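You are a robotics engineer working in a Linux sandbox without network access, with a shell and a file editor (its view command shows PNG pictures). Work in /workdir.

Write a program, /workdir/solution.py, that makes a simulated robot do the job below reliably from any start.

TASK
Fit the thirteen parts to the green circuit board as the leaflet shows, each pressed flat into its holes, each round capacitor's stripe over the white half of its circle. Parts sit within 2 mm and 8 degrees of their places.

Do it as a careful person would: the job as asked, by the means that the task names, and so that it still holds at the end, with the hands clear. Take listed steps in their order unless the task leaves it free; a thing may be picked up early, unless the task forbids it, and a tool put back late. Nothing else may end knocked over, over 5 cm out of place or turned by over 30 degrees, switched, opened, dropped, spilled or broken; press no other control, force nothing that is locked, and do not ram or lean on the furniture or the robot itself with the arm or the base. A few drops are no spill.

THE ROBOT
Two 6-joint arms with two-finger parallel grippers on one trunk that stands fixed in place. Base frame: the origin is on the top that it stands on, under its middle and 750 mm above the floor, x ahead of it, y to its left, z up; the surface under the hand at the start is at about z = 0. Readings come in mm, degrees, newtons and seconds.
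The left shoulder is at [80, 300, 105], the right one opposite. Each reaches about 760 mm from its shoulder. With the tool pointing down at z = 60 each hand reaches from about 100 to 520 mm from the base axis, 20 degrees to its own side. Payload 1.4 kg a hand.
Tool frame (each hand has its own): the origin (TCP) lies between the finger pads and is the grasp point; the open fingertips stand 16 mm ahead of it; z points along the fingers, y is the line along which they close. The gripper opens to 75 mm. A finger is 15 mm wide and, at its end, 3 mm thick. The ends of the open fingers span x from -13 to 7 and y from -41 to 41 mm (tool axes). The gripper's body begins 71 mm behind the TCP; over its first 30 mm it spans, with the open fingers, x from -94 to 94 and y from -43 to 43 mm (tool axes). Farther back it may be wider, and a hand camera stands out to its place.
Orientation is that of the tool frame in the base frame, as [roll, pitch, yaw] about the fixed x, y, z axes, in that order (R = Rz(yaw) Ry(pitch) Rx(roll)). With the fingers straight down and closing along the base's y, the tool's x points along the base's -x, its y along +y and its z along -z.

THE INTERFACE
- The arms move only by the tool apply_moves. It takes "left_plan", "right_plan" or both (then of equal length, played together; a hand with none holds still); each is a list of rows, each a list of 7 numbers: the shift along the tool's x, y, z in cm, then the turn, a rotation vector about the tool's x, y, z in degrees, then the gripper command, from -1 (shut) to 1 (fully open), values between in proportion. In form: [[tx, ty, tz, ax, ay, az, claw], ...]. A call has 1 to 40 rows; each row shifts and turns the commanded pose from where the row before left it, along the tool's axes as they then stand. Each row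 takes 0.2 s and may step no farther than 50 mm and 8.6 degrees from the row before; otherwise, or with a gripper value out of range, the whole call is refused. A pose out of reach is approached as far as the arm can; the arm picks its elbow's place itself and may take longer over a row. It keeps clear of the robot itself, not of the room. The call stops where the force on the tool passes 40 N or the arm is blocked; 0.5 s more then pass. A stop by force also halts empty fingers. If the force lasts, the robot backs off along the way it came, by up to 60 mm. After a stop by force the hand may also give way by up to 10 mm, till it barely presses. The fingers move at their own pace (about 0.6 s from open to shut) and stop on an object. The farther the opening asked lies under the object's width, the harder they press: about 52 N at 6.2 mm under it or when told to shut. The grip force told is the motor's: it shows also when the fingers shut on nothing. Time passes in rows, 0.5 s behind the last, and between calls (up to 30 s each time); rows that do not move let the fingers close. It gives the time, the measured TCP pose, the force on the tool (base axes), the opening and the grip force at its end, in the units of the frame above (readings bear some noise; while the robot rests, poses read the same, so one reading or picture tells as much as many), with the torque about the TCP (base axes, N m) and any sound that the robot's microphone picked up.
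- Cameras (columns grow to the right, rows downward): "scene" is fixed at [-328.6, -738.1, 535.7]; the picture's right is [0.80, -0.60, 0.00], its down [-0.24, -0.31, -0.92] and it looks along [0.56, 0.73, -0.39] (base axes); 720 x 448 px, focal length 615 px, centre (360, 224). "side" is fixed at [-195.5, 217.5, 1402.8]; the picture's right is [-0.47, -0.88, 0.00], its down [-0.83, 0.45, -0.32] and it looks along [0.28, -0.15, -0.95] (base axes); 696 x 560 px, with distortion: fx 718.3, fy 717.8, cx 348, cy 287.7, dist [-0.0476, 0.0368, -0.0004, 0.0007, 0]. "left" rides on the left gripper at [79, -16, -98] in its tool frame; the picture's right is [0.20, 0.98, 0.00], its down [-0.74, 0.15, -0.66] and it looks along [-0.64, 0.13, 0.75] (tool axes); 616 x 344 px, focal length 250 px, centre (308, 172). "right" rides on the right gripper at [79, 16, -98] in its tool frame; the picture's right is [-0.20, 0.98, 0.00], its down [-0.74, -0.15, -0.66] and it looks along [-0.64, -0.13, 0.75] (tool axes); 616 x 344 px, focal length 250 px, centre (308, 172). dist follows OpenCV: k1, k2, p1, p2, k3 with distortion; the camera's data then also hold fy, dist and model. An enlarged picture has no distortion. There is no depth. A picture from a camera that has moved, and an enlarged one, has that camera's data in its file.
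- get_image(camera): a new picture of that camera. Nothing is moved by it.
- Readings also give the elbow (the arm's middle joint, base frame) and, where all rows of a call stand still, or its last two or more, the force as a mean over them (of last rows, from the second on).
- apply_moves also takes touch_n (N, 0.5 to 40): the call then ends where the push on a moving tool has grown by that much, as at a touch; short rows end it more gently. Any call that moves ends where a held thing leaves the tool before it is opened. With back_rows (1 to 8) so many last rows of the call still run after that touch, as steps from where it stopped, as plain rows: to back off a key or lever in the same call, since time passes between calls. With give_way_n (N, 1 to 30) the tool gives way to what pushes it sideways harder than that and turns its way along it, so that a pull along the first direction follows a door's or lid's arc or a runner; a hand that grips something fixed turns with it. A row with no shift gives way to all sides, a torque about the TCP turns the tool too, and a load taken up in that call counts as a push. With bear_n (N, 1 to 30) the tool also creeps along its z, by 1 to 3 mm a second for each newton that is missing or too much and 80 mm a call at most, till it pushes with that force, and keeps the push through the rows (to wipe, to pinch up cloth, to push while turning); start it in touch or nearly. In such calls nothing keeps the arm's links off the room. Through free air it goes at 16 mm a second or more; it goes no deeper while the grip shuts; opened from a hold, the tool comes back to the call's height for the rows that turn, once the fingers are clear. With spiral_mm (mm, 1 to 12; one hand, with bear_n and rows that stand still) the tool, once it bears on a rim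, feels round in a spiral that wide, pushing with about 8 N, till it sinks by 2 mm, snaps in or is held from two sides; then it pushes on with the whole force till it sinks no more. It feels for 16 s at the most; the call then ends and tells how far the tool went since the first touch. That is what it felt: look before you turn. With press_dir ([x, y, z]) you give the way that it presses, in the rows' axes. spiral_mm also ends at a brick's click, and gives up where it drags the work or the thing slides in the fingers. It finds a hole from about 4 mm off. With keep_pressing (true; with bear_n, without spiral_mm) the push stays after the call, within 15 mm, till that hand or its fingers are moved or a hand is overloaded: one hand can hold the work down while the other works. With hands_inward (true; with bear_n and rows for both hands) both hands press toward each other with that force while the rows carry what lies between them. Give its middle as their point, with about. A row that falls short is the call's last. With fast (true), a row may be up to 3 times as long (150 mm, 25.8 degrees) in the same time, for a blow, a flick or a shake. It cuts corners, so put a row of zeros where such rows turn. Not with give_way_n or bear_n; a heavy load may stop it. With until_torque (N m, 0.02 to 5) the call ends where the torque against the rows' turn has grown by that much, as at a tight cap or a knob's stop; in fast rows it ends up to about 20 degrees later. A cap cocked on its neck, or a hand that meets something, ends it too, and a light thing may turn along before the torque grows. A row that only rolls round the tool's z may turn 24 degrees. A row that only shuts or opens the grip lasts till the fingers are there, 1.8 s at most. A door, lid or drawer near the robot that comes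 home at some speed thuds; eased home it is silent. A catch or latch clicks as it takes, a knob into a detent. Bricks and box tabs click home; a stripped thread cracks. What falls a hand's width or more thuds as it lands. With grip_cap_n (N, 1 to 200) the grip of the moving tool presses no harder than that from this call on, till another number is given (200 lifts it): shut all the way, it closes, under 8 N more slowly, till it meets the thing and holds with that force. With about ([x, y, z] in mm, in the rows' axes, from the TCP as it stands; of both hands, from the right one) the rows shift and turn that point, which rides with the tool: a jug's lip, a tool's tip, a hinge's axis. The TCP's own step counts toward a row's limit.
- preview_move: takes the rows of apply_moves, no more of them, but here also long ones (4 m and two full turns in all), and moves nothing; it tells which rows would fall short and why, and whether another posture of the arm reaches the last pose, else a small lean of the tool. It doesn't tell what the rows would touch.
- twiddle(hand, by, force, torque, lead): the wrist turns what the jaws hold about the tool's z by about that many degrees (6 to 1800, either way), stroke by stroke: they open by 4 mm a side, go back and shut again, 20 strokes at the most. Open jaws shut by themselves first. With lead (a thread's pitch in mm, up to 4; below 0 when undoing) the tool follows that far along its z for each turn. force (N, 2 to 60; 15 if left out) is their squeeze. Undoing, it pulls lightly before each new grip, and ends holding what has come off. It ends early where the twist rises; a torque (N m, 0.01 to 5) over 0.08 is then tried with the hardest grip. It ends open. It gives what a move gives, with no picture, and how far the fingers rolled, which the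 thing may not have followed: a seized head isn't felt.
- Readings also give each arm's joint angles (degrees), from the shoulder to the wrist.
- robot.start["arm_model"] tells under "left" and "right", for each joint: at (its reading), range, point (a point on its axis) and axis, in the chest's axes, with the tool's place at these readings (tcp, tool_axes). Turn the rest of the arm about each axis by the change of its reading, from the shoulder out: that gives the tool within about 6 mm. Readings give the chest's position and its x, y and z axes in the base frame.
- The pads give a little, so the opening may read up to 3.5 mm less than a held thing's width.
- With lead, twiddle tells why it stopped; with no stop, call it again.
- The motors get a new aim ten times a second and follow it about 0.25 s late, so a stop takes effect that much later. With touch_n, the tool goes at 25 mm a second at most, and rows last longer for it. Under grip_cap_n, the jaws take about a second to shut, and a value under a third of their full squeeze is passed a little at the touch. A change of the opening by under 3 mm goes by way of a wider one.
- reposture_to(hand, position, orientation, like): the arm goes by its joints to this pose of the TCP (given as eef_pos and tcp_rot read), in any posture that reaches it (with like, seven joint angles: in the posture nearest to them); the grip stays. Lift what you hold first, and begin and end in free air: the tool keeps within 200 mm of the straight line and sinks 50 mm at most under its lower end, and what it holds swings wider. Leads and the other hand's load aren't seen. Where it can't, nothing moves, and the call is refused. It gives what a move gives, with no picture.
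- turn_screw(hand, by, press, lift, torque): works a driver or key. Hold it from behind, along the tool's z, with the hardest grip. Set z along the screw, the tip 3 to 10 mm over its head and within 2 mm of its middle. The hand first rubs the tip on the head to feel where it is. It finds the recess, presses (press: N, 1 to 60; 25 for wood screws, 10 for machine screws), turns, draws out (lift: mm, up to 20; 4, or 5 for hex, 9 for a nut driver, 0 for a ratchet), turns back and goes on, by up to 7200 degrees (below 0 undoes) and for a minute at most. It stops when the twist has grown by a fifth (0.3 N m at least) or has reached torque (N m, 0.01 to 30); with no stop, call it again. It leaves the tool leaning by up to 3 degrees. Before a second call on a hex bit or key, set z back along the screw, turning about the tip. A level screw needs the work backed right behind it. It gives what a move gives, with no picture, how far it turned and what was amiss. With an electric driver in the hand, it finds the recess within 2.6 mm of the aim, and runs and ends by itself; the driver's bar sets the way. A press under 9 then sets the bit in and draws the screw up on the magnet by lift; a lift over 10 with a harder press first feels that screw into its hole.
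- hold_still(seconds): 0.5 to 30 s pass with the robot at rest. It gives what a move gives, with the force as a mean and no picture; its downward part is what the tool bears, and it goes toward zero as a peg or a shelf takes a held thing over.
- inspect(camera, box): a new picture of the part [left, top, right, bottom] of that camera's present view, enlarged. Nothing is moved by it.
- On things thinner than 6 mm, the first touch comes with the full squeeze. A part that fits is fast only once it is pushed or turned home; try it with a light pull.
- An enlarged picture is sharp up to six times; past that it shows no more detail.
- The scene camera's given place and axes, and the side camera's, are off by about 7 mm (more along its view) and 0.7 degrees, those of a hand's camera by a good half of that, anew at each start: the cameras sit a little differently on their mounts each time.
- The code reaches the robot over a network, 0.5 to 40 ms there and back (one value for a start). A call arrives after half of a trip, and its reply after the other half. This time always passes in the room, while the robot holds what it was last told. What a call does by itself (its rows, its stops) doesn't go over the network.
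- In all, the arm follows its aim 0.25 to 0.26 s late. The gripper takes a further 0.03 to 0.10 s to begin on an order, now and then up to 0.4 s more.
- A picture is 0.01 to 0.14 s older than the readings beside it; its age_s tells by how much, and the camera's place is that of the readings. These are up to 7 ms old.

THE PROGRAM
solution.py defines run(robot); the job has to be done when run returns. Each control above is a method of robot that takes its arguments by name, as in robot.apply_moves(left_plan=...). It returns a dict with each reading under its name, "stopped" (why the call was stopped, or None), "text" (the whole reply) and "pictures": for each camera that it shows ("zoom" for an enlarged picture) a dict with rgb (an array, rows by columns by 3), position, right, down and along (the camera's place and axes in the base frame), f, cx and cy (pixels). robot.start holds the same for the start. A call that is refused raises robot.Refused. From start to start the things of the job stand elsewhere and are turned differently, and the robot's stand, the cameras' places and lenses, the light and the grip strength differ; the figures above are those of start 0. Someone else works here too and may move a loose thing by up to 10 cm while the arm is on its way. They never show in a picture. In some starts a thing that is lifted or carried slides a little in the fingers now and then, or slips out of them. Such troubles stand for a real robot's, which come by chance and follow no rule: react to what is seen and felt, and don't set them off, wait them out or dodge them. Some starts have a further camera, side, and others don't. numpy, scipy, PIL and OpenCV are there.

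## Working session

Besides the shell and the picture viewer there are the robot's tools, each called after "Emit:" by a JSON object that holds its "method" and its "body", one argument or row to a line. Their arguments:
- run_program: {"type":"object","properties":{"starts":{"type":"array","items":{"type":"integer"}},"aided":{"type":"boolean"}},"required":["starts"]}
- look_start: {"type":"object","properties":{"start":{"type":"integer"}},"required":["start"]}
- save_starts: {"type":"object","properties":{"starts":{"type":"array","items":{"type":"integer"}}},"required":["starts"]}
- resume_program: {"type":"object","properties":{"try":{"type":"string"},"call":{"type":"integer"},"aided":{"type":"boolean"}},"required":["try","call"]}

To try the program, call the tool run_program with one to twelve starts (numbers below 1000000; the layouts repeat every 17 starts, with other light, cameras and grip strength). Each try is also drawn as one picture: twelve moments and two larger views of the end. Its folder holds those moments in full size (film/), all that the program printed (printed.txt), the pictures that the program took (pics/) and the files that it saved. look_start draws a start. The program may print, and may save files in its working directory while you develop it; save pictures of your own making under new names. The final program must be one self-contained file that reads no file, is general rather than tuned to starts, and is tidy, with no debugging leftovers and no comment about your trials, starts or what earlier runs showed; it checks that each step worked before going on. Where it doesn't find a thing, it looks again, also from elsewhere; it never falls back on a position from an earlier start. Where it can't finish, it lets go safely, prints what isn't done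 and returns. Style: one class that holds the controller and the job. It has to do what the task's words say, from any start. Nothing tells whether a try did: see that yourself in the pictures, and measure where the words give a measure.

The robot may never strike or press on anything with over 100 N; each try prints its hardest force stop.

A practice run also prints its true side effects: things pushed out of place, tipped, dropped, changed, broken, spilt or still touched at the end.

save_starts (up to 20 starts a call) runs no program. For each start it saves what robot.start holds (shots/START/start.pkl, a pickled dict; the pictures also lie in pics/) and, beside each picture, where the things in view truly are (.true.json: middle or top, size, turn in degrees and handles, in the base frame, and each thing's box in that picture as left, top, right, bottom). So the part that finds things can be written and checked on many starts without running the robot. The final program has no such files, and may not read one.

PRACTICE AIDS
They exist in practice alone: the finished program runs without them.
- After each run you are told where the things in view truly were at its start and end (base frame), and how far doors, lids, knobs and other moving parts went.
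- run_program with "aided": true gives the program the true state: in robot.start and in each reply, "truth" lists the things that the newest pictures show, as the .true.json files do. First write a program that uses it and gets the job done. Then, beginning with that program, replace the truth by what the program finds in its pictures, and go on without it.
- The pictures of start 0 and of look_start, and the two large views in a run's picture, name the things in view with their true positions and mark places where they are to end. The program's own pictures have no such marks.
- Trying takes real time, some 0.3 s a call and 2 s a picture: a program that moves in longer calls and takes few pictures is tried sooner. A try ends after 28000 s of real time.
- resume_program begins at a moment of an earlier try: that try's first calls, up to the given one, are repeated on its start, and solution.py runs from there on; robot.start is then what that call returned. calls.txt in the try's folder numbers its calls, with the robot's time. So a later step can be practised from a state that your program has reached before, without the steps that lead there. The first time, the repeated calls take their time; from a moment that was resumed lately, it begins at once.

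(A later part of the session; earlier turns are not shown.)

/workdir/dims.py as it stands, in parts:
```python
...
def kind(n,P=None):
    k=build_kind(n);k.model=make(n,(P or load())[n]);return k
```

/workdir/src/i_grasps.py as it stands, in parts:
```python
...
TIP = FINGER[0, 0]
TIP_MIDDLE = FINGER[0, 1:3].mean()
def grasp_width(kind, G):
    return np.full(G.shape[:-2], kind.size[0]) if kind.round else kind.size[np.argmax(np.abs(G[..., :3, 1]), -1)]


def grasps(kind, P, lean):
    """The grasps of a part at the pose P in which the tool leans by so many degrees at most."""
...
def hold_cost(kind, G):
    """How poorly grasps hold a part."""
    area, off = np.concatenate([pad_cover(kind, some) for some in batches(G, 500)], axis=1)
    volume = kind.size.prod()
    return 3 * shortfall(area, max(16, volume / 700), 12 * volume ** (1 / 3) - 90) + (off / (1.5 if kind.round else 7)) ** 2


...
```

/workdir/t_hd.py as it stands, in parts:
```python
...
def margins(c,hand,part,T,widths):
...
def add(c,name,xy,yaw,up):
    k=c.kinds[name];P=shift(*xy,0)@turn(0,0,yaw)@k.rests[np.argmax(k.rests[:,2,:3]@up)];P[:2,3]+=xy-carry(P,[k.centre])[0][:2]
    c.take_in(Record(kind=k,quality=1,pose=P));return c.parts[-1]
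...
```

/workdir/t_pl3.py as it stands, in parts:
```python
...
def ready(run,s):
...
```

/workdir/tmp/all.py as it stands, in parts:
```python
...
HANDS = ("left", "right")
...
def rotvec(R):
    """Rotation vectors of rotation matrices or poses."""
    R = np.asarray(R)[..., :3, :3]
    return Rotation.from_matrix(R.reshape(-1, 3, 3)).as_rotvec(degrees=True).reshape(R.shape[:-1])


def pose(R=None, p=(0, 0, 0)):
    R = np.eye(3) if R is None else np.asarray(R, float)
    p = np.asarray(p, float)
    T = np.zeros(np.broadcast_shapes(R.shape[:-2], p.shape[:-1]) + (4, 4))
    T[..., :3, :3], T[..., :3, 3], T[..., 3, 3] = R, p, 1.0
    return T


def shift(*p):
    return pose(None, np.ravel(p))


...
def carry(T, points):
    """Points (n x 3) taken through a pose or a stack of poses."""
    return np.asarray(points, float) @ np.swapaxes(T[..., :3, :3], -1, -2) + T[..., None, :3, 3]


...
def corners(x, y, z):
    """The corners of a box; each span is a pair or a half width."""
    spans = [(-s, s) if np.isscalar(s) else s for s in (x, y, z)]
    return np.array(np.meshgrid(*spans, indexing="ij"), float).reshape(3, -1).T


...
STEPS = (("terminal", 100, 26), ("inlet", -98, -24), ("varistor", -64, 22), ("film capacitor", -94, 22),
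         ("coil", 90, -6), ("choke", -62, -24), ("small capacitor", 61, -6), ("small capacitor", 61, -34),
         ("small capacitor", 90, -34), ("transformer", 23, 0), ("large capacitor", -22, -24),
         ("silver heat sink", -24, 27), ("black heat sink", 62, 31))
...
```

```bash
cd /workdir; cat src/m_control.py; cat x_dev.py
```

```text
# ---------------------------------------------------------------- the controller and the job

REST = np.array([-55.0, -3.0, 96.0, 74.0, 90.0, 0.0])
SHOULDER = np.array([0.0, 1, 0, 0, 0, 0])
PUSHES, PULLS = (5.0, 14.0, 23.0), (32.0, 26.0, 20.0)
DETOUR, HOPELESS = 14.0, 24.0
CRUISE = 52.0


class Trouble(Exception):
    """A step did not go as meant."""


class NoWay(Trouble):
    """An arm found no free way, and is where it was."""


class Stopped(Trouble):
    """A move ended before its goal."""


class Missing(Trouble):
    """A part does not lie as it was thought to."""


class BoardFitter:
    """The controller of both arms, and the job."""

    def __init__(self, robot):
        self.robot = robot
        self.reply = robot.start
        self.rng = np.random.default_rng(0)
        self.aim = {hand: self.reading(hand) for hand in HANDS}
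        self.width = {hand: OPEN for hand in HANDS}
        self.arm = {hand: arm_model(hand, USUAL_ERRORS) for hand in HANDS}
        self.white = {hand: np.ones(3) for hand in HANDS}
        self.held = {hand: None for hand in HANDS}
        self.kinds = {name: build_kind(name) for name in KINDS}
        self.print_model, self.rimmed_model = board_model(), board_model(with_rim=True)
        self.board = None
        self.sightings = []
        self.parts = []
        self.stances = {}
        self.calls = {hand: 0 for hand in HANDS}
        self.goals, self.failures = [], []
        self.fixed, self.fixtures, self.oddments = stand_blocks(), [], []
        self.walls, self.leaflet = [block(np.eye(4), (385, 900), 2000, (0, 106)), card_block(np.eye(4), 380, 2000)], None

    # ------------------------------------------------------------ readings

    def reading(self, hand):
        R = Rotation.from_euler("xyz", self.reply[hand + "_tcp_rot"], degrees=True).as_matrix()
        return pose(R, self.reply[hand + "_eef_pos"])

    def opening(self, hand):
        return float(self.reply[hand + "_gripper_width"])

    def joints(self, hand):
        return inverse(hand, self.reading(hand))[0]

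    def aimed_joints(self, hand):
        return inverse(hand, self.aim[hand])[0]

    def joint_errors(self, hand, q, trail=0.0):
        return (error_causes(hand, q, trail) * self.arm[hand].joints).sum(-2)

    def true_joints(self, hand):
        q = self.joints(hand)
        return q + self.joint_errors(hand, q, q - self.aimed_joints(hand))

    def motor_joints(self, hand, q, trail=0.0):
        """The readings at which the joints truly stand at q."""
        return q - self.joint_errors(hand, q - self.arm[hand].joints[0], trail)

    def tool_at(self, hand, q):
        return self.arm[hand].foot @ forward(hand, q)

    def tool(self, hand):
        """The tool's true pose."""
        return self.tool_at(hand, self.true_joints(hand))

    def solve(self, hand, T):
        """True joint angles for tool poses, and the room that their readings have within the joints' ranges."""
        q, room = inverse(hand, inv(self.arm[hand].foot) @ T)
        motor = q - self.arm[hand].joints[0]
        return q, np.minimum(room + 3, np.minimum(motor - JOINT_LOW, JOINT_HIGH - motor).min(-1))

    # ------------------------------------------------------------ pictures

    def look(self, hand, target=None, span=None):
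        """A view from a hand's camera; with a target, enlarged to show so many mm around it from top to bottom."""
        if target is None:
            picture = self.robot.get_image(camera=hand)["pictures"][hand]
        else:
            whole = self.lens(hand, self.tool(hand))
            pixel, depth = project(whole, np.asarray(target, float))
            size = np.array(whole.rgb.shape[1::-1])
            half = size / 2 * np.clip(span * whole.f / depth / size[1], 1 / 6, 1)
            middle = np.clip(pixel + 0.5, half, size - half)
            picture = self.robot.inspect(camera=hand, box=np.r_[middle - half, middle + half].round(2).tolist())["pictures"]["zoom"]
        axes = rot(rotvec(np.stack([picture[name] for name in ("right", "down", "along")], 1)))
        q = inverse(hand, pose(axes @ camera_mount(hand)[:3, :3].T, self.reply[hand + "_eef_pos"]))[0]
        view = Record(rgb=picture["rgb"], f=picture["f"], centre=np.array([picture["cx"], picture["cy"]]) - 0.5, tones=None,
                      hand=hand, q=q, trail=q - self.aimed_joints(hand), white=self.white[hand], foot=self.arm[hand].foot, doubt=1e-3)
        view.tool = self.tool_at(hand, q + self.joint_errors(hand, q, view.trail))
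        view.camera = view.tool @ self.arm[hand].mount
        view.screens = [self.fingers(hand, view.tool), self.fingers(OTHER[hand], self.tool(OTHER[hand]))]
        view.balls = np.r_[self.body(hand)[:LINKS - 2], self.shadow(OTHER[hand], self.true_joints(OTHER[hand]))]
        return view

    def fingers(self, hand, T):
        return T, finger_screen(round(self.opening(hand)))

    def shadow(self, hand, q):
        """Balls that cover an arm but for its fingers."""
        return arm_balls(hand, self.arm[hand].foot, q, hand_balls(hand))

    def lens(self, hand, T):
        """The frame of a hand camera's whole picture at a tool pose."""
        picture = self.robot.start["pictures"][hand]
        return Record(rgb=picture["rgb"], f=picture["f"], centre=np.array([picture["cx"], picture["cy"]]) - 0.5,
                      camera=T @ self.arm[hand].mount)

    def shown(self, hand, T, points, border=12):
        """Which points a hand's camera shows, clear of its own fingers, from each of many tool poses."""
        view = self.lens(hand, np.eye(4))
        local = carry(inv(T), points)
        pixels, depth = project(view, local)
        shown = in_picture(view, pixels, border) & (depth > 50)
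        shown[shown] = ~hidden(finger_screen(round(self.width[hand])), local[shown], view.camera[:3, 3], 3.0)
        return shown

    def viewpoints(self, hand, points, near, far, steep, count=3000, margin=18.0, axes=np.eye(3)):
        """Free postures from which a hand's camera shows most of some points, and the camera's places there.

        It looks from a range of distances, and from a range of angles over the x-y plane of some axes.
        """
        target = np.mean(points, axis=0)
        rise = np.degrees(np.arcsin(self.rng.uniform(*np.sin(np.radians(steep)), count)))
        around, roll = axis_rot(2, self.rng.uniform(0, 360, (2, count)))
        facing = axes @ around @ axis_rot(1, 90 + rise) @ roll
        askance = rot(self.rng.uniform(-1, 1, (count, 3)) * (20, 25, 0))
        eyes = target - facing[:, :, 2] * self.rng.uniform(near, far, (count, 1))
        T = pose(facing @ askance, eyes) @ inv(self.arm[hand].mount)
        q, room = self.solve(hand, T)
        k = np.flatnonzero(room > 6)
        k = k[self.shown(hand, T[k], points).mean(1) > 0.8]
        k = k[self.height(hand, q[k]) > CRUISE + 5]
        k = k[self.clearance(hand, q[k]) > margin]
        return q[k], eyes[k]

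    # ------------------------------------------------------------ room

    def tool_balls(self, hand):
        balls = [finger_balls(self.width[hand]), hand_balls(hand)]
        part = self.held[hand]
        if part:
            balls.append(place_balls(part.grip, part.kind.balls))
        return np.concatenate(balls)

    def body(self, hand, q=None):
        return arm_balls(hand, self.arm[hand].foot, self.true_joints(hand) if q is None else q, self.tool_balls(hand))

    def blocks(self, without=None):
        return self.fixed + self.fixtures + self.walls + self.oddments + [p.block for p in self.parts if p.block and p is not without]

    @staticmethod
    def room_around(balls, blocks, other):
        """How far an arm's balls stay from blocks, from the arm itself and from other balls."""
        itself = ball_gaps(balls[..., :3, :], balls[..., LINKS:, :]) + 10
        other = other + (np.arange(other.shape[-2]) < LINKS)[:, None] * (0, 0, 0, 20)
        return np.minimum(np.minimum(gaps(balls[..., 3:, :], blocks), itself), ball_gaps(balls, other))

    def guard_room(self, hand, q):
        return guard_gap(self.motor_joints(hand, q))

    def clearance(self, hand, q):
        return np.minimum(self.room_around(self.body(hand, q), self.blocks(), self.body(OTHER[hand])), self.guard_room(hand, q) + 4)

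    def height(self, hand, q):
        """How high the lowest point of a hand and its load is."""
        balls = place_balls(self.tool_at(hand, q), self.tool_balls(hand))
        return (balls[..., 2] - balls[..., 3]).min(-1)

    def route(self, hand, start, goal, margin=14.0):
        """Corners of a free path between true joint angles, or None."""
        tests = [(measure, np.minimum(measure(hand, np.array([start, goal])) - 1.5, least), least)
                 for measure, least in ((self.height, CRUISE), (self.clearance, margin))]

        def free(way):
            path = np.r_[[start], joint_path(hand, [start, *way], 0.4)]
            T = forward(hand, path)
            near = np.stack([distance(T, T[k]) + 2 * angle_between(T, T[k]) for k in (0, -1)], 1)
            return all((measure(hand, path) >= np.minimum((ends + 0.12 * near).min(1), least)).all() for measure, ends, least in tests)

        if free([goal]):
            return [goal]
        ends = forward(hand, np.array([start, goal]))
        for spread in (0.3, 0.6, 1.0, 1.6):
            lifts = self.rng.normal(size=(50, 1, 3)) * 40 + self.rng.normal(size=(50, 2, 3)) * 20 + (-20, 0, 70)
            pairs, room = inverse(hand, pose(None, spread * lifts) @ ends @ shift(0, 0, -30 * spread))
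            pairs = pairs[room.min(1) > -60].clip(JOINT_LOW + 6, JOINT_HIGH - 6)
            middles = (start + goal) / 2 + spread * (self.rng.normal(size=(50, 1, 6)) * (12, 15, 15, 25, 20, 25) + (0, -12, 0, -10, 0, 0))
            middles = middles.clip(JOINT_LOW + 6, JOINT_HIGH - 6)
            ways = [*pairs, *middles, *(np.array([a, m[0], b]) for (a, b), m in zip(pairs, middles))]
            for way in sorted(ways, key=lambda way: np.abs(np.diff([start, *way, goal], axis=0)).max(1).sum()):
                if self.clearance(hand, way).min() > tests[1][1].min() and free([*way, goal]):
                    return [*way, goal]
        return None

    # ------------------------------------------------------------ moves

    def rows(self, hand, aims):
        """The plan that takes a hand's commanded pose through some poses, with its wanted opening or its grip."""
        claw = -1.0 if self.held[hand] else float(np.clip(2 * self.width[hand] / OPEN - 1, -1, 1))
        poses = np.concatenate([[self.aim[hand]], aims])
        steps = untwist(inv(poses[:-1]) @ poses[1:]) / [10, 10, 10, 1, 1, 1]
        return {hand + "_plan": [row + [claw] for row in steps.tolist()]}

    def permitted(self, hand, commands):
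        """How many of some closely spaced joint commands the robot's own guard lets pass."""
        picks = np.unique(np.linspace(0, len(commands) - 1, 40).round().astype(int))
        text = self.robot.preview_move(**self.rows(hand, forward(hand, commands[picks])))["text"]
        short = re.search(r"fall short: rows? (\d+)", text)
        return picks[int(short[1]) - 1] if short else len(commands)

    def follow(self, hand, commands):
        """Lead the joints' commands through these values."""
        aims = forward(hand, joint_path(hand, [self.aimed_joints(hand), *commands]))
        for some in np.split(aims, range(40, len(aims), 40)):
            self.reply = self.robot.apply_moves(**self.rows(hand, some))
            self.aim[hand] = some[-1]
            self.calls[hand] += 1
            self.listen(hand)
            if self.reply["stopped"] or "out of reach" in self.reply["text"]:
                reason = "was stopped" if self.reply["stopped"] else "fell short"
                self.aim[hand] = self.reading(hand)
                self.resume(hand)
                self.check_hold(hand)
                raise Stopped(f"the {hand} arm {reason}")

    def listen(self, hand):
        """Keep track of which parts are fast: one snaps as it goes home, and pops as it comes out."""
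        heard, part = str(self.reply.get("heard")), self.held[hand]
        if "snap" in heard and part:
            part.fast = True
        if "pop" in heard:
            fingers = place_balls(self.tool(hand), finger_balls(self.opening(hand)))
            near = [other for other in self.parts if other.fitted and gaps(fingers, [other.block]) < 12]
            for suspect in [part] if part and part.fast else near:
                suspect.fast = suspect.sure = False

    def resume(self, hand, after=0):
        """Set the commanded pose anew, to where the tool is: it drifts over many calls, and is unknown after a stop."""
        if self.calls[hand] >= after:
            with suppress(self.robot.Refused):
                T = self.reading(hand)
                self.reply = self.robot.reposture_to(hand=hand, position=list(self.reply[hand + "_eef_pos"]),
                                                     orientation=list(self.reply[hand + "_tcp_rot"]),
                                                     like=list(self.reply[hand + "_joint angles"]))
                self.aim[hand], self.calls[hand] = T, 0

    def set_fingers(self, hand, width):
        self.width[hand] = min(width, OPEN)
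        self.follow(hand, [self.aimed_joints(hand)] * 2)

    def travel(self, hand, goal, onward=()):
        """Go through free air to true joint angles, provided that the arm may go on from there to some tool poses."""
        self.resume(hand, after=10)
        self.arm[hand] = arm_model(hand, self.arm[hand].errors)
        start = self.true_joints(hand)
        for margin in (14.0, 26.0, 40.0):
            way = self.route(hand, start, goal, margin)
            if way is None:
                break
            way = np.array([start, *way])
            leads = usual_lead(hand, way[1:], np.diff(way, axis=0))
            path = joint_path(hand, [self.aimed_joints(hand), *(self.motor_joints(hand, way[1:], -leads) + leads)])
            further = [self.motor_joints(hand, self.solve(hand, T)[0]) for T in onward]
            whole = np.r_[path, joint_path(hand, [path[-1], path[-1], *further])]
            passed = self.permitted(hand, whole)
            if passed == len(whole):
                return self.run_along(hand, np.r_[[self.aimed_joints(hand)], path])
            if passed >= len(path) - 1:
                break
        raise NoWay(f"no free way for the {hand} arm")

    def run_along(self, hand, path):
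        """Follow a path of joint commands and ease in at its end; if something is in the way, go back."""
        try:
            self.follow(hand, np.r_[path[1:-1], path[-2] + (path[-1] - path[-2]) * np.array([[0.7], [0.93], [1.0]])])
        except Missing:
            raise
        except Trouble as trouble:
            reached = np.argmin(np.abs(path - self.joints(hand)).max(1))
            self.follow(hand, path[:max(reached, 1)][::-1])
            self.resume(hand)
            raise NoWay(trouble) from None
< truncated lines 301-323 >
...(hand):
            self.travel(hand, REST)

    def straight(self, hand, T, stride):
        """Commands that take the tool straight to a true pose, each joint's leading by its friction."""
        start = self.tool(hand)
        count = int(max(distance(start, T), 2 * angle_between(start, T)) / stride) + 2
        q, room = self.solve(hand, blend(start, T, np.sin(np.pi / 2 * np.linspace(0, 1, count + 1)[1:] ** 1.2)))
        if room.min() < -2:
            raise Trouble(f"the {hand} arm can't reach that far")
        lead = usual_lead(hand, q[-1], (q[-1] - self.true_joints(hand)) / 0.3)
        return self.motor_joints(hand, np.r_[q, q[-1:]], -lead) + lead

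    def glide(self, hand, T, stride=10.0, bias=0.0):
        self.follow(hand, self.straight(hand, T, stride) + bias)

    def strain(self, hand, q, lead):
        """Let the joints' commands run ahead of true joint angles, at which the tool is held up, by a lead."""
        goal = self.motor_joints(hand, q, -lead) + lead
        self.follow(hand, np.linspace(self.aimed_joints(hand), goal, 5)[[1, 2, 3, 4, 4]])

    def relax(self, hand):
        self.follow(hand, [self.joints(hand)])

    def lift_for(self, hand, T):
        """The shortest way up from a tool pose, past the fingers' sides, that leaves them well clear of all things."""
        lifts = unit(UP - T[:3, 1] * T[2, 1]) * np.arange(16, 70, 3)[:, None]
        hovers = pose(None, lifts) @ T
        clear = np.minimum(skin_gaps(hovers, self.width[hand], self.blocks()), 11)
        return lifts[np.argmax(clear + 3 * np.minimum(self.solve(hand, hovers)[1] - 2, 0))]

    def hover_for(self, hand, T, back):
        """A pose, back from T by a vector and a little askew, from which every joint has some way to go to T."""
        hovers = shift(back) @ T @ twist(self.rng.uniform(-1, 1, (200, 6)) * (1.0, 1.0, 1.0, 3.0, 3.0, 3.0))
        q, room = self.solve(hand, hovers)
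        way = np.abs(q - self.solve(hand, T)[0]) / (0.7, 1.5, 1.5, 1.5, 1.5, 1.5)
        return hovers[np.argmax(np.minimum(way, 1.2).min(1) + 0.1 * np.minimum(way, 1).sum(1) + np.minimum(room - 3, 0))]

    def joint_miss(self, hand, T):
        return np.clip(self.solve(hand, T)[0] - self.true_joints(hand), -1.2, 1.2)

    def dock(self, hand, hover, T, tolerance):
        """Come by a hover to a pose, anew until the fingertips lie within a tolerance along the tool's axes."""
        bias = 0.0
        for attempt in range(5):
            self.glide(hand, hover)
            self.glide(hand, T, 6.0, bias)
            miss = carry(inv(T) @ self.tool(hand), [[0, 0, TIP]])[0] - (0, 0, TIP)
            if (np.abs(miss) < np.multiply(tolerance, 1 + 0.3 * attempt)).all():
                return
            if np.linalg.norm(miss) > 7 - attempt:
                break
            bias = np.clip(bias + 0.7 * self.joint_miss(hand, T), -1.5, 1.5)
        self.glide(hand, hover)
        raise Trouble(f"the {hand} fingers did not get to their place")
import time, pickle, traceback, os, json, copy
np.set_printoptions(precision=2,suppress=True,linewidth=220)
TN={'black mains inlet':'inlet','yellow film capacitor':'film capacitor','blue varistor':'varistor','mains choke':'choke','large black capacitor':'large capacitor','yellow transformer':'transformer','green terminal block':'terminal','copper rod coil':'coil','small green capacitor':'small capacitor','silver heat sink':'silver heat sink','black heat sink':'black heat sink'}
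OPT=json.load(open('/workdir/opt.json')) if os.path.exists('/workdir/opt.json') else {}
OPT.update(OPT.get(os.getcwd().split('start')[-1],{}))
LOG=open('log.txt','w');os.makedirs('v',exist_ok=True)
MOVES=open('moves.pkl','wb')
def say(*a): print(*a,file=LOG,flush=True)
class Skip(Exception):pass
class Counter:
    def __init__(s,robot,n=0): s._r=robot;s.n=n;s.start=robot.start;s.Refused=robot.Refused
    def __getattr__(s,name):
        f=getattr(s._r,name)
        def g(**k):
            s.n+=1;r=f(**k)
            if r.get('stopped'):say('  !! call',s.n,name,'stopped:',r['stopped'],'|',r['text'][:260].replace('\n',' ; '))
            elif name in('apply_moves','reposture_to'):
                odd=[l for l in r['text'].split('\n') if l and 'allow a turn' not in l and 'so far' not in l and not l.startswith(('time_s','left_','right_','chest'))]
                if odd:say('  ?? call',s.n,odd)
                pass
            elif name=='preview_move' and 'every row' not in r['text']:say('  ?? preview',s.n,r['text'][:170].replace('\n',' ; '),'of',len(list(k.values())[0]))
            for key in r:
                if 'sound' in key or 'heard' in key:
                    if r[key]:say('  !! call',s.n,key,r[key])
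            return r
        return g
def slim(v):
    d={k:x for k,x in vars(v).items() if k not in('tones','rgb','screens')};d['jpg']=cv2.imencode('.jpg',v.rgb[:,:,::-1],[1,96])[1];d['screens']=list(v.screens);return d
_seating=seating
def seating(kind,seat,P,eye,unsure):
    r=_seating(kind,seat,P,eye,unsure);E=inv(seat)@P
    say('     seat: off',(carry(E,kind.tips)-kind.tips).mean(0),'turn',rotvec(E),'unsure',unsure,'deep' if r.deep else 'entered' if r.entered else 'out');return r
_settle_roll=settle_roll
def settle_roll(kind,fit,views,maps):
    r=_settle_roll(kind,fit,views,maps);pickle.dump(dict(views=[slim(v) for v in views],kind=kind.name,first=fit.pose,slides=fit.slides,fit=r and r.pose),open('v/ro%04d.pkl'%views[-1].n,'wb'))
    if r:say('     roll #%d'%views[-1].n,rotvec(inv(fit.pose)@r.pose),'sup %.2f col %.2f'%(r.support,r.colour),'slides',r.slides.ravel())
    return r
_follow_part=follow_part
def follow_part(kind,view,P,cov,search):
    f=_follow_part(kind,view,P,cov,search);d=slim(view);d.update(kind=kind.name,guess=P,cov=cov,search=search,fit=f and f.pose);pickle.dump(d,open('v/%04d.pkl'%view.n,'wb'))
    if f:
        m=[kind.model.middle];ch=np.r_[(carry(f.pose,m)-carry(P,m))[0]@view.tool[:3,:3],rotvec(f.pose@inv(P))@view.tool[:3,:3]]
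        say('     #%d fit'%view.n,ch,'sup %.2f col %.2f len %.0f swell %.1f'%(f.support,f.colour,f.length,f.swell))
    else:say('     #%d no fit'%view.n)
    return f
_pin_roll=pin_roll
def pin_roll(kind,view,P):
    r=_pin_roll(kind,view,P);say('     pin roll #%d'%view.n,'eye',unit(carry(inv(P),[view.camera[:3,3]])[0]),'%.1f w %.2f'%r);pickle.dump(dict(view=slim(view),kind=kind.name,P=P),open('v/pr%04d.pkl'%view.n,'wb'));return r
class Dev(BoardFitter):
    troubles=0;t0=0
    def look(s,*a,**k):
        v=super().look(*a,**k);v.n=s.robot.n;return v
    def follow(s,h,commands):
        q0=s.aimed_joints(h)
        try:super().follow(h,commands)
        finally:
            t=s.joints(h)-s.aimed_joints(h);pickle.dump(dict(n=s.robot.n,hand=h,q0=q0,commands=np.array(commands),q=s.joints(h),other=s.joints(OTHER[h]),text=s.reply['text'],width=s.opening(h),other_width=s.opening(OTHER[h])),MOVES);MOVES.flush()
            if np.abs(t).max()>2.5:say('  trail call',s.robot.n,h,t,'q',s.joints(h))
    def report(s,t): s.troubles+=1;say('  TROUBLE',type(t).__name__,t,'@',[f.name for f in traceback.extract_tb(t.__traceback__)][2:])
    def stamp(s,*a): say('[%d %.0fs cpu %.0f]'%(s.robot.n,s.reply['time_s'],time.process_time()),*a)
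    def save(s):
        d={k:v for k,v in vars(s).items() if k not in('robot','kinds','print_model','rimmed_model','stances','parts','held','reply','last')}
        d['parts']=[{**vars(p),'kind':p.kind.name} for p in s.parts];d['held']={h:next((i for i,p in enumerate(s.parts) if p is s.held[h]),None) for h in HANDS}
        d['reply']={k:v for k,v in s.reply.items() if k!='pictures'};d['n']=s.robot.n;d['start_pictures']=s.robot.start['pictures'] if 'left' in s.robot.start.get('pictures',{}) else None
        pickle.dump(d,open('v/ck%04d.pkl'%s.robot.n,'wb'))
    def fit_step(s,name,slot):
        if name not in OPT.get('only',[name]):return False
        s.stamp('=========',name);s.troubles=0;s.t0=s.reply['time_s']
        if s.reply['time_s']>OPT.get('limit',1e9):raise SystemExit('time')
        try:r=super().fit_step(name,slot)
        except Skip:r=False
        except Exception:say(traceback.format_exc());raise SystemExit('bug')
        s.stamp('done' if r else 'FAILED',name);return r
    def advance(s,part):
        if s.troubles>=OPT.get('troubles',99) or s.reply['time_s']-s.t0>OPT.get('step_limit',1e9):raise Skip()
        s.save();return super().advance(part)
    def plan_pick(s,part,P):
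        r=super().plan_pick(part,P)
        if r:say('   plan',r.hand,'cost %.1f'%r.cost,'at',carry(P,[part.kind.centre])[0].round(),'up',P[2,:3],'tip',carry(r.grasp,[[TIP_MIDDLE,0,TIP]])[0].round(1),'lean %.0f open %.0f'%(np.degrees(np.arccos(-(P@r.grasp)[2,2])),r.opening))
        return r
    def pick(s,part,plan): s.stamp('pick');return super().pick(part,plan)
    def take(s,part):
        if OPT.get('drag') and not getattr(s,'dragged',None)==s.t0:
            s.dragged=s.t0;p=s.plan_drag(part)
            if p:return s.drag(part,p)
        return super().take(part)
    def bring(s,h,part):
        if OPT.get('put') and not getattr(s,'putted',None)==s.t0:
            s.putted=s.t0;return s.put_down(h,part)
        return super().bring(h,part)
    def drag(s,part,p):
        s.stamp('drag',p.hand,'cost %.1f'%p.cost,'from',carry(part.pose,[part.kind.centre])[0].round(),'step',p.step.round(),'lean %.0f'%np.degrees(np.arccos(-p.start[2,2])));super().drag(part,p);say('    dragged to',carry(part.pose,[part.kind.centre])[0].round())
    def present(s,h,part):
        s.stamp('present',h);g=part.grip;super().present(h,part);say('    PRESENTED turn',rotvec(inv(g)@part.grip))
    def hand_over(s,h,part,plan): s.stamp('hand_over',h,'cost %.1f'%plan.cost,'taken tip',carry(plan.taken,[[TIP_MIDDLE,0,TIP]])[0].round(1),'z',plan.taken[:3,2]);return super().hand_over(h,part,plan)
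    def insert(s,h,part): s.stamp('insert',h,'tip',carry(inv(part.grip),[[TIP_MIDDLE,0,TIP]])[0].round(1),'z',part.grip[2,:3]);return super().insert(h,part)
    def put_down(s,h,part): s.stamp('put_down',h);return super().put_down(h,part)
    def dock(s,h,hover,T,*a):
        n=s.robot.n;s.docking=T
        try:super().dock(h,hover,T,*a)
        finally:s.docking=None
    docking=None
    def glide(s,h,T,*a):
        super().glide(h,T,*a)
        if s.docking is T:say('       land',untwist(inv(T)@s.tool(h)),'room %.0f'%s.clearance(h,s.true_joints(h)),'F',s.reply[h+'_wrist_force'])
    def grasp(s,h,part,P):
        try:super().grasp(h,part,P)
        finally:say('     grasp opening %.1f of %.1f force %.0f'%(s.opening(h),grasp_width(part.kind,inv(part.grip)),s.reply[h+'_gripper_force']))
    def line_up(s,h,part,site,doubt):
        n=s.robot.n;r=super().line_up(h,part,site,doubt);l=s.landing(h,part,site.seat,s.true_joints(h));say('    line_up calls',s.robot.n-n,'miss %.2f way %.1f'%(l.miss,l.way*l.sink),'bias',site.bias);return r
    def regard_across(s,part,own,former):
        g=part.grip;m=[part.kind.model.middle]
        try:super().regard_across(part,own,former)
        except Trouble as t:say('     across failed',t);raise
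        ray=unit(carry(own.tool@g,m)[0]-own.camera[:3,3]);d=(carry(own.tool@part.grip,m)-carry(own.tool@g,m))[0]
        say('     across depth %.2f side %.2f'%(d@ray,np.linalg.norm(d-ray*(d@ray))),'turn',rotvec(inv(g)@part.grip))
    def lookouts(s,h,part,seat):
        r=super().lookouts(h,part,seat);say('    lookouts',len(r[0]),np.sort(r[2])[::-1][:3]);return r
    def press(s,h,T,point,force):
        super().press(h,T,point,force);say('    press',force,'kin',(s.tool(h)-T)[:3,3],rotvec(s.tool(h)@inv(T)),'F',s.reply[h+'_wrist_force'])
    def tamp(s,part): s.stamp('tamp',part.kind.name);return super().tamp(part)
    def work_loose(s,h,T):
        t=s.reply['time_s'];stuck=distance(s.tool(h),T)<=12
        if stuck:s.stamp('work_loose')
        r=super().work_loose(h,T)
        if stuck:say('    worked loose',r,'in %.0f s'%(s.reply['time_s']-t),'moved',(s.tool(h)-T)[:3,3],'F',s.reply[h+'_wrist_force'])
        return r
    def strain(s,h,q,lead):
        super().strain(h,q,lead)
        if s.reply[h+'_wrist_force'][2]<-10:say('     strain lead',lead,'F',s.reply[h+'_wrist_force'])
    def release(s,h,part,slot):
        if OPT.get('tamp'):part.fast=False
        return super().release(h,part,slot)
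    def register(s,view,*a):
        c=view.camera;d=slim(view)
        try:r=super().register(view,*a)
        except Trouble:
            pickle.dump(dict(view=d,args=a,board=s.board,screens=s.screen(view).screens),open('v/bo%04d.pkl'%view.n,'wb'));raise
        d=untwist(inv(s.board)@view.camera@inv(c)@s.board)
        if np.abs(d).max()>1.0 or r.support<.6:say('     #%d board'%view.n,view.hand,d,'sup %.2f len %.0f dist %.0f'%(r.support,r.length,distance(c,s.board)))
        return r
    def two_views(s,*a,**k):
        s.last=super().two_views(*a,**k);return s.last
    def examine(s,spot,kinds,*a):
        kinds=list(kinds);f=super().examine(spot,kinds,*a);vs=s.last;del s.last
        if vs:pickle.dump(dict(views=[slim(v) for v in vs],spot=spot,floor=floor_heights(s.fixtures,spot),kinds=[k.name for k in kinds],fit=f and (f.kind.name,f.pose,f.slides)),open('v/ex%04d.pkl'%s.robot.n,'wb'))
        s.stamp('examine',np.round(spot),*((f.kind.name,carry(f.pose,[f.kind.model.middle])[0].round(),'up',f.pose[2,:3],'sup %.2f col %.2f score %.0f lead %.1f'%(f.support,f.colour,f.score,f.lead)) if f else ('nothing',len(vs))));return f
    def scan(s,*a):
        vs=super().scan(*a);pickle.dump([slim(v) for v in vs],open('v/sc%04d.pkl'%s.robot.n,'wb'));s.stamp('scanned',len(vs));return vs
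    def survey(s,around=None):
        if s.parts and around is None:
            s.troubles+=1
            if s.troubles>=OPT.get('troubles',99):raise Skip()
        s.stamp('survey',around);s.save();super().survey(around);s.stamp('surveyed, lacking',[k.name for k in s.lacking()],'oddments',len(s.oddments))
    def measure(s,part):
        s.stamp('measure');r=super().measure(part);vs=s.last;del s.last
        pickle.dump(dict(views=[slim(v) for v in vs],kind=part.kind.name,seat=s.board@part.seat,fit=r),open('v/me%04d.pkl'%s.robot.n,'wb'))
        say('   MEASURED',part.kind.name,None if r is None else untwist(r));return r
def run(robot):
    if OPT.get('resume'):
        d=pickle.load(open(OPT['resume'],'rb'));R=Counter(robot,d.pop('n'));R.start={**d['reply'],'pictures':d.pop('start_pictures')};c=Dev(R);vars(c).update(d)
        c.parts=[Record(**{**p,'kind':c.kinds[p['kind']]}) for p in d['parts']];c.held={h:None if i is None else c.parts[i] for h,i in d['held'].items()}
        say('resumed',d['reply']['time_s'],robot.start.get('time_s'))
        for name,u,v in STEPS:
            if not c.is_done(shift(u,v,0)):c.fit_step(name,shift(u,v,0));c.persist(c.empty_hands)
        return
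    c=Dev(Counter(robot))
    try:c.work()
    except BaseException:say(traceback.format_exc())
    import resource;c.stamp('end','rss',resource.getrusage(resource.RUSAGE_SELF).ru_maxrss//1000)
```

```bash
cd /workdir; export OMP_NUM_THREADS=1; cat > t_c9.py <<'E'
from t_hd import *
c=ready('029',81);p=add(c,'film capacitor',(419,213),115,(1,0,0));p.slot=next(shift(u,v,0) for n,u,v in STEPS if n==p.kind.name)
print('board',c.board[:3,3],rotvec(c.board))
for b in c.walls+c.fixtures[:3]:
    k=carry(b.pose,corners(*b.half));print(k.min(0).round(),k.max(0).round())
for q in c.parts:print(q.kind.name,carry(q.pose,[q.kind.centre])[0].round())
print(p.kind.size,carry(p.pose,p.kind.body).min(0),carry(p.pose,p.kind.body).max(0),carry(p.pose,p.kind.tips))
for hand in HANDS:
    G=grasps(p.kind,p.pose,65);G=G[(carry(p.pose@G,[[TIP_MIDDLE,0,TIP]])[:,0,2]>0)];G=G[np.isfinite(hold_cost(p.kind,G))]
    M=margins(c,hand,p,p.pose@G,grasp_width(p.kind,G)+7);ok=M>0
    if not ok[:,0].any():print('  ',hand,'unreachable');continue
    b=np.nanargmax(np.nan_to_num(M,nan=-99).min(1));T=p.pose@G[b]
    print('  ',hand,len(G),'pass',ok.sum(0),'all',ok.all(1).sum(),'best',M[b].round(1),'tool z',T[:3,2],'tool x',T[:3,0])
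E
python3 t_c9.py; ls runs/029_start81 runs/029_start81/film | head -40; ls shots | head -30; cat src/g_space.py src/i_grasps.py
```

```text
board [270.93 -22.36  21.87] [ -0.    -0.   -90.02]
[ 389. -243. -141.] [806. 191. 268.]
[393. 249.   0.] [ 771. 1478.   71.]
[  400. -1523.     0.] [ 771. -477.  106.]
[  510. -1523.   -93.] [ 889. -462.  285.]
[  635. -1523.   -93.] [1014. 1478.  285.]
[177. 140.   0.] [365. 306.  14.]
[ 177. -350.    0.] [ 365. -184.   14.]
[ 207. -146.    0.] [334. 101.  22.]
transformer [100.  82.  20.]
black heat sink [175.  -7.   7.]
choke [111. -18.  15.]
large capacitor [145. 204.  13.]
inlet [200. 320.  10.]
silver heat sink [156. 262.   9.]
varistor [331. 366.   4.]
small capacitor [ 247. -347.   18.]
small capacitor [ 428. -294.    5.]
coil [ 215. -162.    7.]
small capacitor [  92. -173.    6.]
terminal [  86. -114.    3.]
film capacitor [419. 213.   5.]
[10. 26. 19.] [403.2 198.9   0. ] [434.8 227.1  10. ] [[422.97 230.52   5.  ]
 [403.03 221.22   5.  ]]
   left 1424 pass [741   0   0   5 741] all 0 best [ 45.6  -9.6  -9.1  -4.8 200.3] tool z [ 0.21 -0.45 -0.87] tool x [-0.37  0.78 -0.5 ]
   right unreachable
runs/029_start81:
calls.txt
film
film.png
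log.txt
moves.pkl
pics
printed.txt
solution.py
v

runs/029_start81/film:
00_0s.png
01_85s.png
02_198s.png
03_385s.png
04_732s.png
05_1002s.png
06_1529s.png
07_2089s.png
08_2706s.png
09_3159s.png
10_3688s.png
11_4231s.png
0
1
11
12
13
14
15
16
2
23
27
3
4
5
7
8
9


# ---------------------------------------------------------------- room for the arms

def block(frame, x, y, z, is_round=False):
    """An obstacle: a box, or a cylinder along z, over spans in a frame."""
    points = corners(x, y, z)
    return Record(pose=frame @ shift(points.mean(0)), half=np.ptp(points, axis=0) / 2, round=is_round)


def gaps(balls, blocks, horizon=40.0):
    """The least distance of each set of balls (..., n, 4) from the blocks, up to a horizon."""
    flat = balls.reshape(-1, 4).astype(np.float32)
    least = np.full(len(flat), horizon, np.float32)
    low, high = (flat[:, :3] - flat[:, 3:]).min(0, initial=np.inf), (flat[:, :3] + flat[:, 3:]).max(0, initial=-np.inf)
    for b in blocks:
        centre, reach = b.pose[:3, 3].astype(np.float32), (np.abs(b.pose[:3, :3]) @ b.half + horizon).astype(np.float32)
        if (centre + reach < low).any() or (centre - reach > high).any():
            continue
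        k = np.flatnonzero(np.abs(flat[:, 2] - centre[2]) - flat[:, 3] < reach[2])
        for axis in (1, 0):
            k = k[np.abs(flat[k, axis] - centre[axis]) - flat[k, 3] < reach[axis]]
        local = np.abs((flat[k, :3] - centre) @ b.pose[:3, :3].astype(np.float32))
        if b.round:
            local[:, 0], local[:, 1] = np.hypot(local[:, 0], local[:, 1]), -1e3
        out = local - b.half
        outside = np.linalg.norm(np.maximum(out, 0), axis=1) + np.minimum(out.max(1), 0)
        least[k] = np.minimum(least[k], outside - flat[k, 3])
    return least.reshape(balls.shape[:-1]).min(-1)


def as_balls(points):
    return np.concatenate([points, np.zeros_like(points[..., :1])], -1)


def place_balls(T, balls):
    centres = carry(T, balls[:, :3])
    return np.concatenate([centres, np.broadcast_to(balls[:, 3:], centres.shape[:-1] + (1,))], -1)


def ball_gaps(one, two):
    """The least distance between two sets of balls."""
    a, b = one.astype(np.float32), two.astype(np.float32)
    apart = a[..., :3] @ np.swapaxes(-2 * b[..., :3], -1, -2)
    apart += (a[..., :3] ** 2).sum(-1)[..., :, None]
    apart += (b[..., :3] ** 2).sum(-1)[..., None, :]
    np.sqrt(np.abs(apart, out=apart), out=apart)
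    apart -= b[..., None, :, 3]
    return (apart.min(-1) - a[..., 3]).min(-1)


@lru_cache(maxsize=None)
def finger_skin(width):
    """Points all over the fingers, densest at their tips, as balls without size."""
    rows = []
    for z in (16, 13, 10, 6.5, 3, -1, -6, -12, -18, -24, -31, -38, -45, -52):
        low, high, inner, outer = (np.interp(-z, -FINGER[:, 0], FINGER[:, k]) for k in range(1, 5))
        for x in np.linspace(low, high, int((high - low) / (4 + 0.2 * (16 - z))) + 2):
            rows += [(x, side * (width / 2 + y), z, 0.0) for side in (-1, 1) for y in (inner, outer)]
    return np.array(rows)


def finger_balls(width):
    """A few balls that cover the fingers."""
    cover = ((0, 1, 11, 8), (-7, 2, 0, 14), (-6, 5, -18, 15), (-26, 5, -20, 14), (-8, 10, -44, 19), (-38, 10, -44, 21), (-74, 12, -58, 21))
    return np.array([(x, side * (width / 2 + y), z, r) for side in (-1, 1) for x, y, z, r in cover])


@lru_cache(maxsize=None)
def hand_balls(hand):
    """Balls that cover the gripper's body, its camera and the wrist, in the tool frame."""
    camera = camera_mount(hand)[:3, 3] + (6, 0, -5)
    balls = [(x, y, -80, 20) for x in (-76, -44, -11) for y in (-26, 0, 26)]
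    balls += [(-44, 0, z, r) for z, r in ((-105, 36), (-135, 36), (-166, 44))] + [(*camera, 22)]
    return np.array(balls + [(*(camera + t * ((-44, 0, -135) - camera)), 15) for t in (0.22, 0.42, 0.62)], float)


UPPER_BALLS = ((0.35, 46), (0.6, 44), (0.8, 48))
FORE_BALLS = ((0, 0, 58), (32, 34, 58), (72, 58, 56), (125, 60, 46), (170, 60, 44), (210, 60, 42), (245, 60, 46))
WRIST_BALLS = ((-38, 22, 46), (0, 62, 42))
LINKS = len(UPPER_BALLS + FORE_BALLS + WRIST_BALLS)


def arm_balls(hand, foot, q, tool_balls):
    """Balls that cover an arm, first its links and then its hand, at joint angles."""
    T, points, axes = chain(hand, q)
    shoulder, elbow, pitch, wrist = (points[..., k, :] for k in (1, 2, 3, 4))
    fore = axis_rot(2, -SIDE[hand] * q[..., 0]) @ axis_rot(1, q[..., 1] + q[..., 2] - 90)
    links = [(shoulder + t * (elbow - shoulder), r) for t, r in UPPER_BALLS]
    links += [(elbow + along * fore[..., 0] + up * fore[..., 2], r) for along, up, r in FORE_BALLS]
    links += [(wrist + along * unit(wrist - pitch) + up * SIDE[hand] * axes[..., 4, :], r) for along, up, r in WRIST_BALLS]
    centres = carry(foot, np.stack([centre for centre, _ in links], -2))
    radii = np.broadcast_to([[r] for _, r in links], centres.shape[:-1] + (1,))
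    return np.concatenate([np.concatenate([centres, radii], -1), place_balls(foot @ T, tool_balls)], -2)


def stand_blocks():
    """The bench, the trunk and the arms' feet."""
    blocks = [block(np.eye(4), 2000, 2000, (-200, 0)), block(np.eye(4), 54, 54, (0, 55), True),
              block(shift(7, 0, 80) @ turn(0, -26, 0), 35, 35, (-40, 700), True)]
    for hand in HANDS:
        foot = shift(BASE_X, SIDE[hand] * BASE_Y, 0)
        blocks += [block(foot, 44, 104, (0, 5)), block(foot, 48, 48, (0, 140), True)]
    return blocks


def rod_gaps(balls, rods):
    """The least distance of each set of balls from some rods, each given by its two ends and its radius."""
    least = np.inf
    for rod in np.array(rods, float):
        off, along = balls[..., :3] - rod[:3], rod[3:6] - rod[:3]
        off -= np.clip(off @ along / (along @ along), 0, 1)[..., None] * along
        least = np.minimum(least, (np.linalg.norm(off, axis=-1) - balls[..., 3]).min(-1) - rod[6])
    return least


# The left hand, and the feet and the trunk, as the robot's own guard reckons with them.
GUARD_FINGER = ((8, 40, 11, -1), (-9, 38, 7, 4), (-31, 43, -21, 7), (-2, 43, -27, 10), (-60, 48, -56, 14), (-84, 53, -60, 10),
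                (2, 58, -57, 4), (-29, 45, -62, 18))
GUARD_HAND = np.r_[GUARD_FINGER, np.multiply(GUARD_FINGER, (1, -1, 1, 1)),
                   [(86, -20, -111, 13), (30, -3, -113, 9), (-74, 0, -92, 28), (-45, 0, -125, 29), (-41, 0, -185, 31)]]
GUARD_STAND = ((82, 215, 45, 82, 385, 45, 22), (38, 214, 45, 38, 386, 45, 22), (60, 204, 45, 60, 396, 45, 22),
               (60, 300, 65, 60, 300, 92, 49), (15, 10, 33, -48, 30, 38, 40), (-1, 0, 80, -41, 0, 85, 36), (-9, 0, 118, -94, 0, 352, 23))


def guard_gap(q):
    """How far a hand is, at these joint commands, from where the robot's guard stops it."""
    T = forward("left", q)
    turret = pose(axis_rot(2, -q[..., 0]), (BASE_X, BASE_Y, SHOULDER_Z))
    upper = turret @ pose(axis_rot(1, q[..., 1]), (SHOULDER_X, 0, 0))
    balls = place_balls(T, GUARD_HAND)
    balls[..., 1] = np.abs(balls[..., 1])
    return np.minimum.reduce([rod_gaps(balls, GUARD_STAND), rod_gaps(place_balls(inv(turret) @ T, GUARD_HAND), [(16, 0, -6, 16, 0, -7, 54)]),
                              rod_gaps(place_balls(inv(upper) @ T, GUARD_HAND), [(1, 0, 33, -46, 0, 204, 49)])])


def joint_path(hand, corners_q, pace=1.0):
    """Joint angles along straight joint moves, in steps that fit a row."""
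    path = []
    for a, b in zip(corners_q, corners_q[1:]):
        T = forward(hand, np.linspace(a, b, 13))
        strides = np.maximum(distance(T[:-1], T[1:]) / 42, angle_between(T[:-1], T[1:]) / 7.5)
        path.append(np.linspace(a, b, int(12 * strides.max() / pace) + 2)[1:])
    return np.concatenate(path)


# ---------------------------------------------------------------- grasps, as tool poses in a part's frame

TIP = FINGER[0, 0]
TIP_MIDDLE = FINGER[0, 1:3].mean()


def grasp_width(kind, G):
    return np.full(G.shape[:-2], kind.size[0]) if kind.round else kind.size[np.argmax(np.abs(G[..., :3, 1]), -1)]


def grasps(kind, P, lean):
    """The grasps of a part at the pose P in which the tool leans by so many degrees at most."""
    up = P[2, :3]
    azimuths = np.degrees(np.arctan2(up[1], up[0])) + np.arange(0, 360, 15) if kind.round else np.arange(0, 360, 90)
    R = (axis_rot(2, azimuths - 90)[:, None] @ TOOL_DOWN @ axis_rot(1, np.arange(-180, 180, 10))).reshape(-1, 3, 3)
    R = R[(R[:, :, 2] @ up < -np.cos(np.radians(lean))) & (np.abs(R[:, :, 1] @ up) < (0.3 if kind.round else 0.55))]
    k, side, depth = (a.ravel() for a in np.meshgrid(np.arange(len(R)), np.arange(-14, 15, 2.0), (5.5, 7, 8.5, 10, 11.5, 13, 16, 20)))
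    near = ((kind.body - kind.centre) @ R)[..., 2].min(1)
    G = pose(R[k], kind.centre + np.einsum("nij,nj->ni", R[k], np.c_[side - TIP_MIDDLE, 0 * side, near[k] + depth - TIP]))
    return G[(np.abs(G[:, 2, 2]) < 0.7) | (np.abs(side) <= 4 + depth * np.abs(G[:, 2, 0]))]


def pad_cover(kind, G):
    """The area (mm2) by which a finger's pad lies on the part, and how far that area's middle is off the part's axis."""
    steps = (np.arange(12) + 0.5) / 12
    across = unit(np.cross(G[:, :3, 1], UP))
    breadth = np.full(len(G), 5.0) if kind.round else np.abs(across) @ kind.size
    a, z = (m.ravel() for m in np.meshgrid(steps - 0.5, steps * kind.size[2]))
    spots = (across * breadth[:, None])[:, None] * a[:, None] + UP * z[:, None]
    x, _, z = np.moveaxis((spots - G[:, None, :3, 3]) @ G[:, :3, :3], -1, 0)
    inside = np.minimum.reduce([TIP - z, z + 8, FINGER[0, 2] - x, (x - np.interp(-z, -FINGER[:, 0], FINGER[:, 1])) * 0.7])
    under = ramp(inside, -0.5, 2.0)
    return under.mean(1) * breadth * kind.size[2] * (2 if kind.round else 1), under @ a * breadth / np.maximum(under.sum(1), 1e-6)


def shortfall(value, least, good):
    """A cost that is 0 from a good value on, 1 at the least value and endless below it."""
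    return np.where(value < least, np.inf, ramp(value, good, least) ** 2)


def hold_cost(kind, G):
    """How poorly grasps hold a part."""
    area, off = np.concatenate([pad_cover(kind, some) for some in batches(G, 500)], axis=1)
    volume = kind.size.prod()
    return 3 * shortfall(area, max(16, volume / 700), 12 * volume ** (1 / 3) - 90) + (off / (1.5 if kind.round else 7)) ** 2


def squared(kind, grip):
    """A part's pose in the tool frame once the pads have centred it and laid themselves flat on it."""
    R = grip[:3, :3]
    normal = unit(R[:, :2] @ R[1, :2]) if kind.round else R[:, np.argmax(np.abs(R[1]))]
    centre = carry(grip, [kind.centre])[0]
    R = rot(np.degrees(np.arcsin(np.cross(normal * np.sign(normal[1]), (0, 1, 0))))) @ R
    return pose(R, centre * (1, 0, 1) - R @ kind.centre)


def part_block(kind, T):
    half = kind.size / 2
    return block(T, half[0], half[1], (0, kind.size[2]), kind.round)


def skin_gaps(T, widths, blocks):
    """How far the fingers, at each pose and opening, stay from the blocks."""
    least, widths = np.empty(len(T)), np.round(widths + np.zeros(len(T)))
    for width in np.unique(widths):
        least[widths == width] = np.concatenate([gaps(place_balls(some, finger_skin(width)), blocks, 12.0) for some in batches(T[widths == width], 500)])
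    return least


def hand_gaps(one, one_width, two, two_width, D):
    """The gap between two grippers' fingers and that between their bodies, with the second at poses D in the first's frame."""
    least = []
    for width, other, T in ((one_width, two_width, D), (two_width, one_width, inv(D))):
        pack, skin = finger_screen(round(float(width))), finger_skin(round(float(other)))
        points = carry(T, skin[skin[:, 2] > -25, :3]).reshape(-1, 3).T.astype(np.float32)
        heights = [(planes[:, :3] @ points + planes[:, 3:]).max(0) for planes in np.split(pack.planes, pack.first[1:])]
        least.append(np.min(heights, axis=0).reshape(len(D), -1).min(1))
    rear = [finger_balls(width)[finger_balls(width)[:, 2] < -30] for width in (one_width, two_width)]
    bodies = ball_gaps(np.r_[hand_balls(one), rear[0]], place_balls(D, np.r_[hand_balls(two), rear[1]]))
    return np.minimum(*least), bodies


def roomiest(widths, room):
    """The widest of some openings that leaves the fingers enough room, or else the most."""
    return float(widths[np.argmax(np.minimum(room, 5.5) + 0.01 * widths)])


def varied(G, cost, count):
    """The cheapest grasps that differ from each other by more than a small shift along the fingers."""
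    order, chosen = np.argsort(cost)[:np.isfinite(cost).sum()], []
    while len(order) and len(chosen) < count:
        chosen.append(order[0])
        apart = carry(inv(G[order[0]]), G[order, :3, 3]) / (1.0, 1.0, 4.0)
        order = order[(np.linalg.norm(apart, axis=1) > 1.5) | (angle_between(G[order], G[order[0]]) > 12)]
    return np.array(chosen, int)


def unrolled(kind, P, former):
    """The turn about its own axis that takes a round part's frame from P back to its former roll."""
    return turn(0, 0, rotvec(inv(P) @ former)[2] * kind.round)


def seating(kind, seat, P, eye, unsure):
    """How a held part that is pushed against its seat stands there; its distance from the eye is unsure by so much."""
    E = inv(seat) @ P
    ray = unit(E[:3, 3] - (inv(seat) @ eye)[:3, 3])
    moved = carry(E, kind.tips) - kind.tips + np.linspace(-unsure, unsure, 41)[:, None, None] * ray
    stray, height = np.linalg.norm(moved[..., :2].mean(1), axis=-1), moved[..., 2].mean(1)
    deep = ((stray < 0.9) & (height < 2.0)).any() or ((height < 2.2).all() and stray.min() < 2.2)
    return Record(entered=deep or ((stray < 0.9) & (height < 3.6)).any(), deep=deep)


def sits_well(found):
    """Whether a part that has this pose against its seat is flat on the board and straight in its place."""
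    turned = rotvec(found)
    return np.hypot(*found[:2, 3]) < 1.5 and found[2, 3] < 1.2 and np.hypot(*turned[:2]) < 4.5 and abs(turned[2]) < 5.5
```

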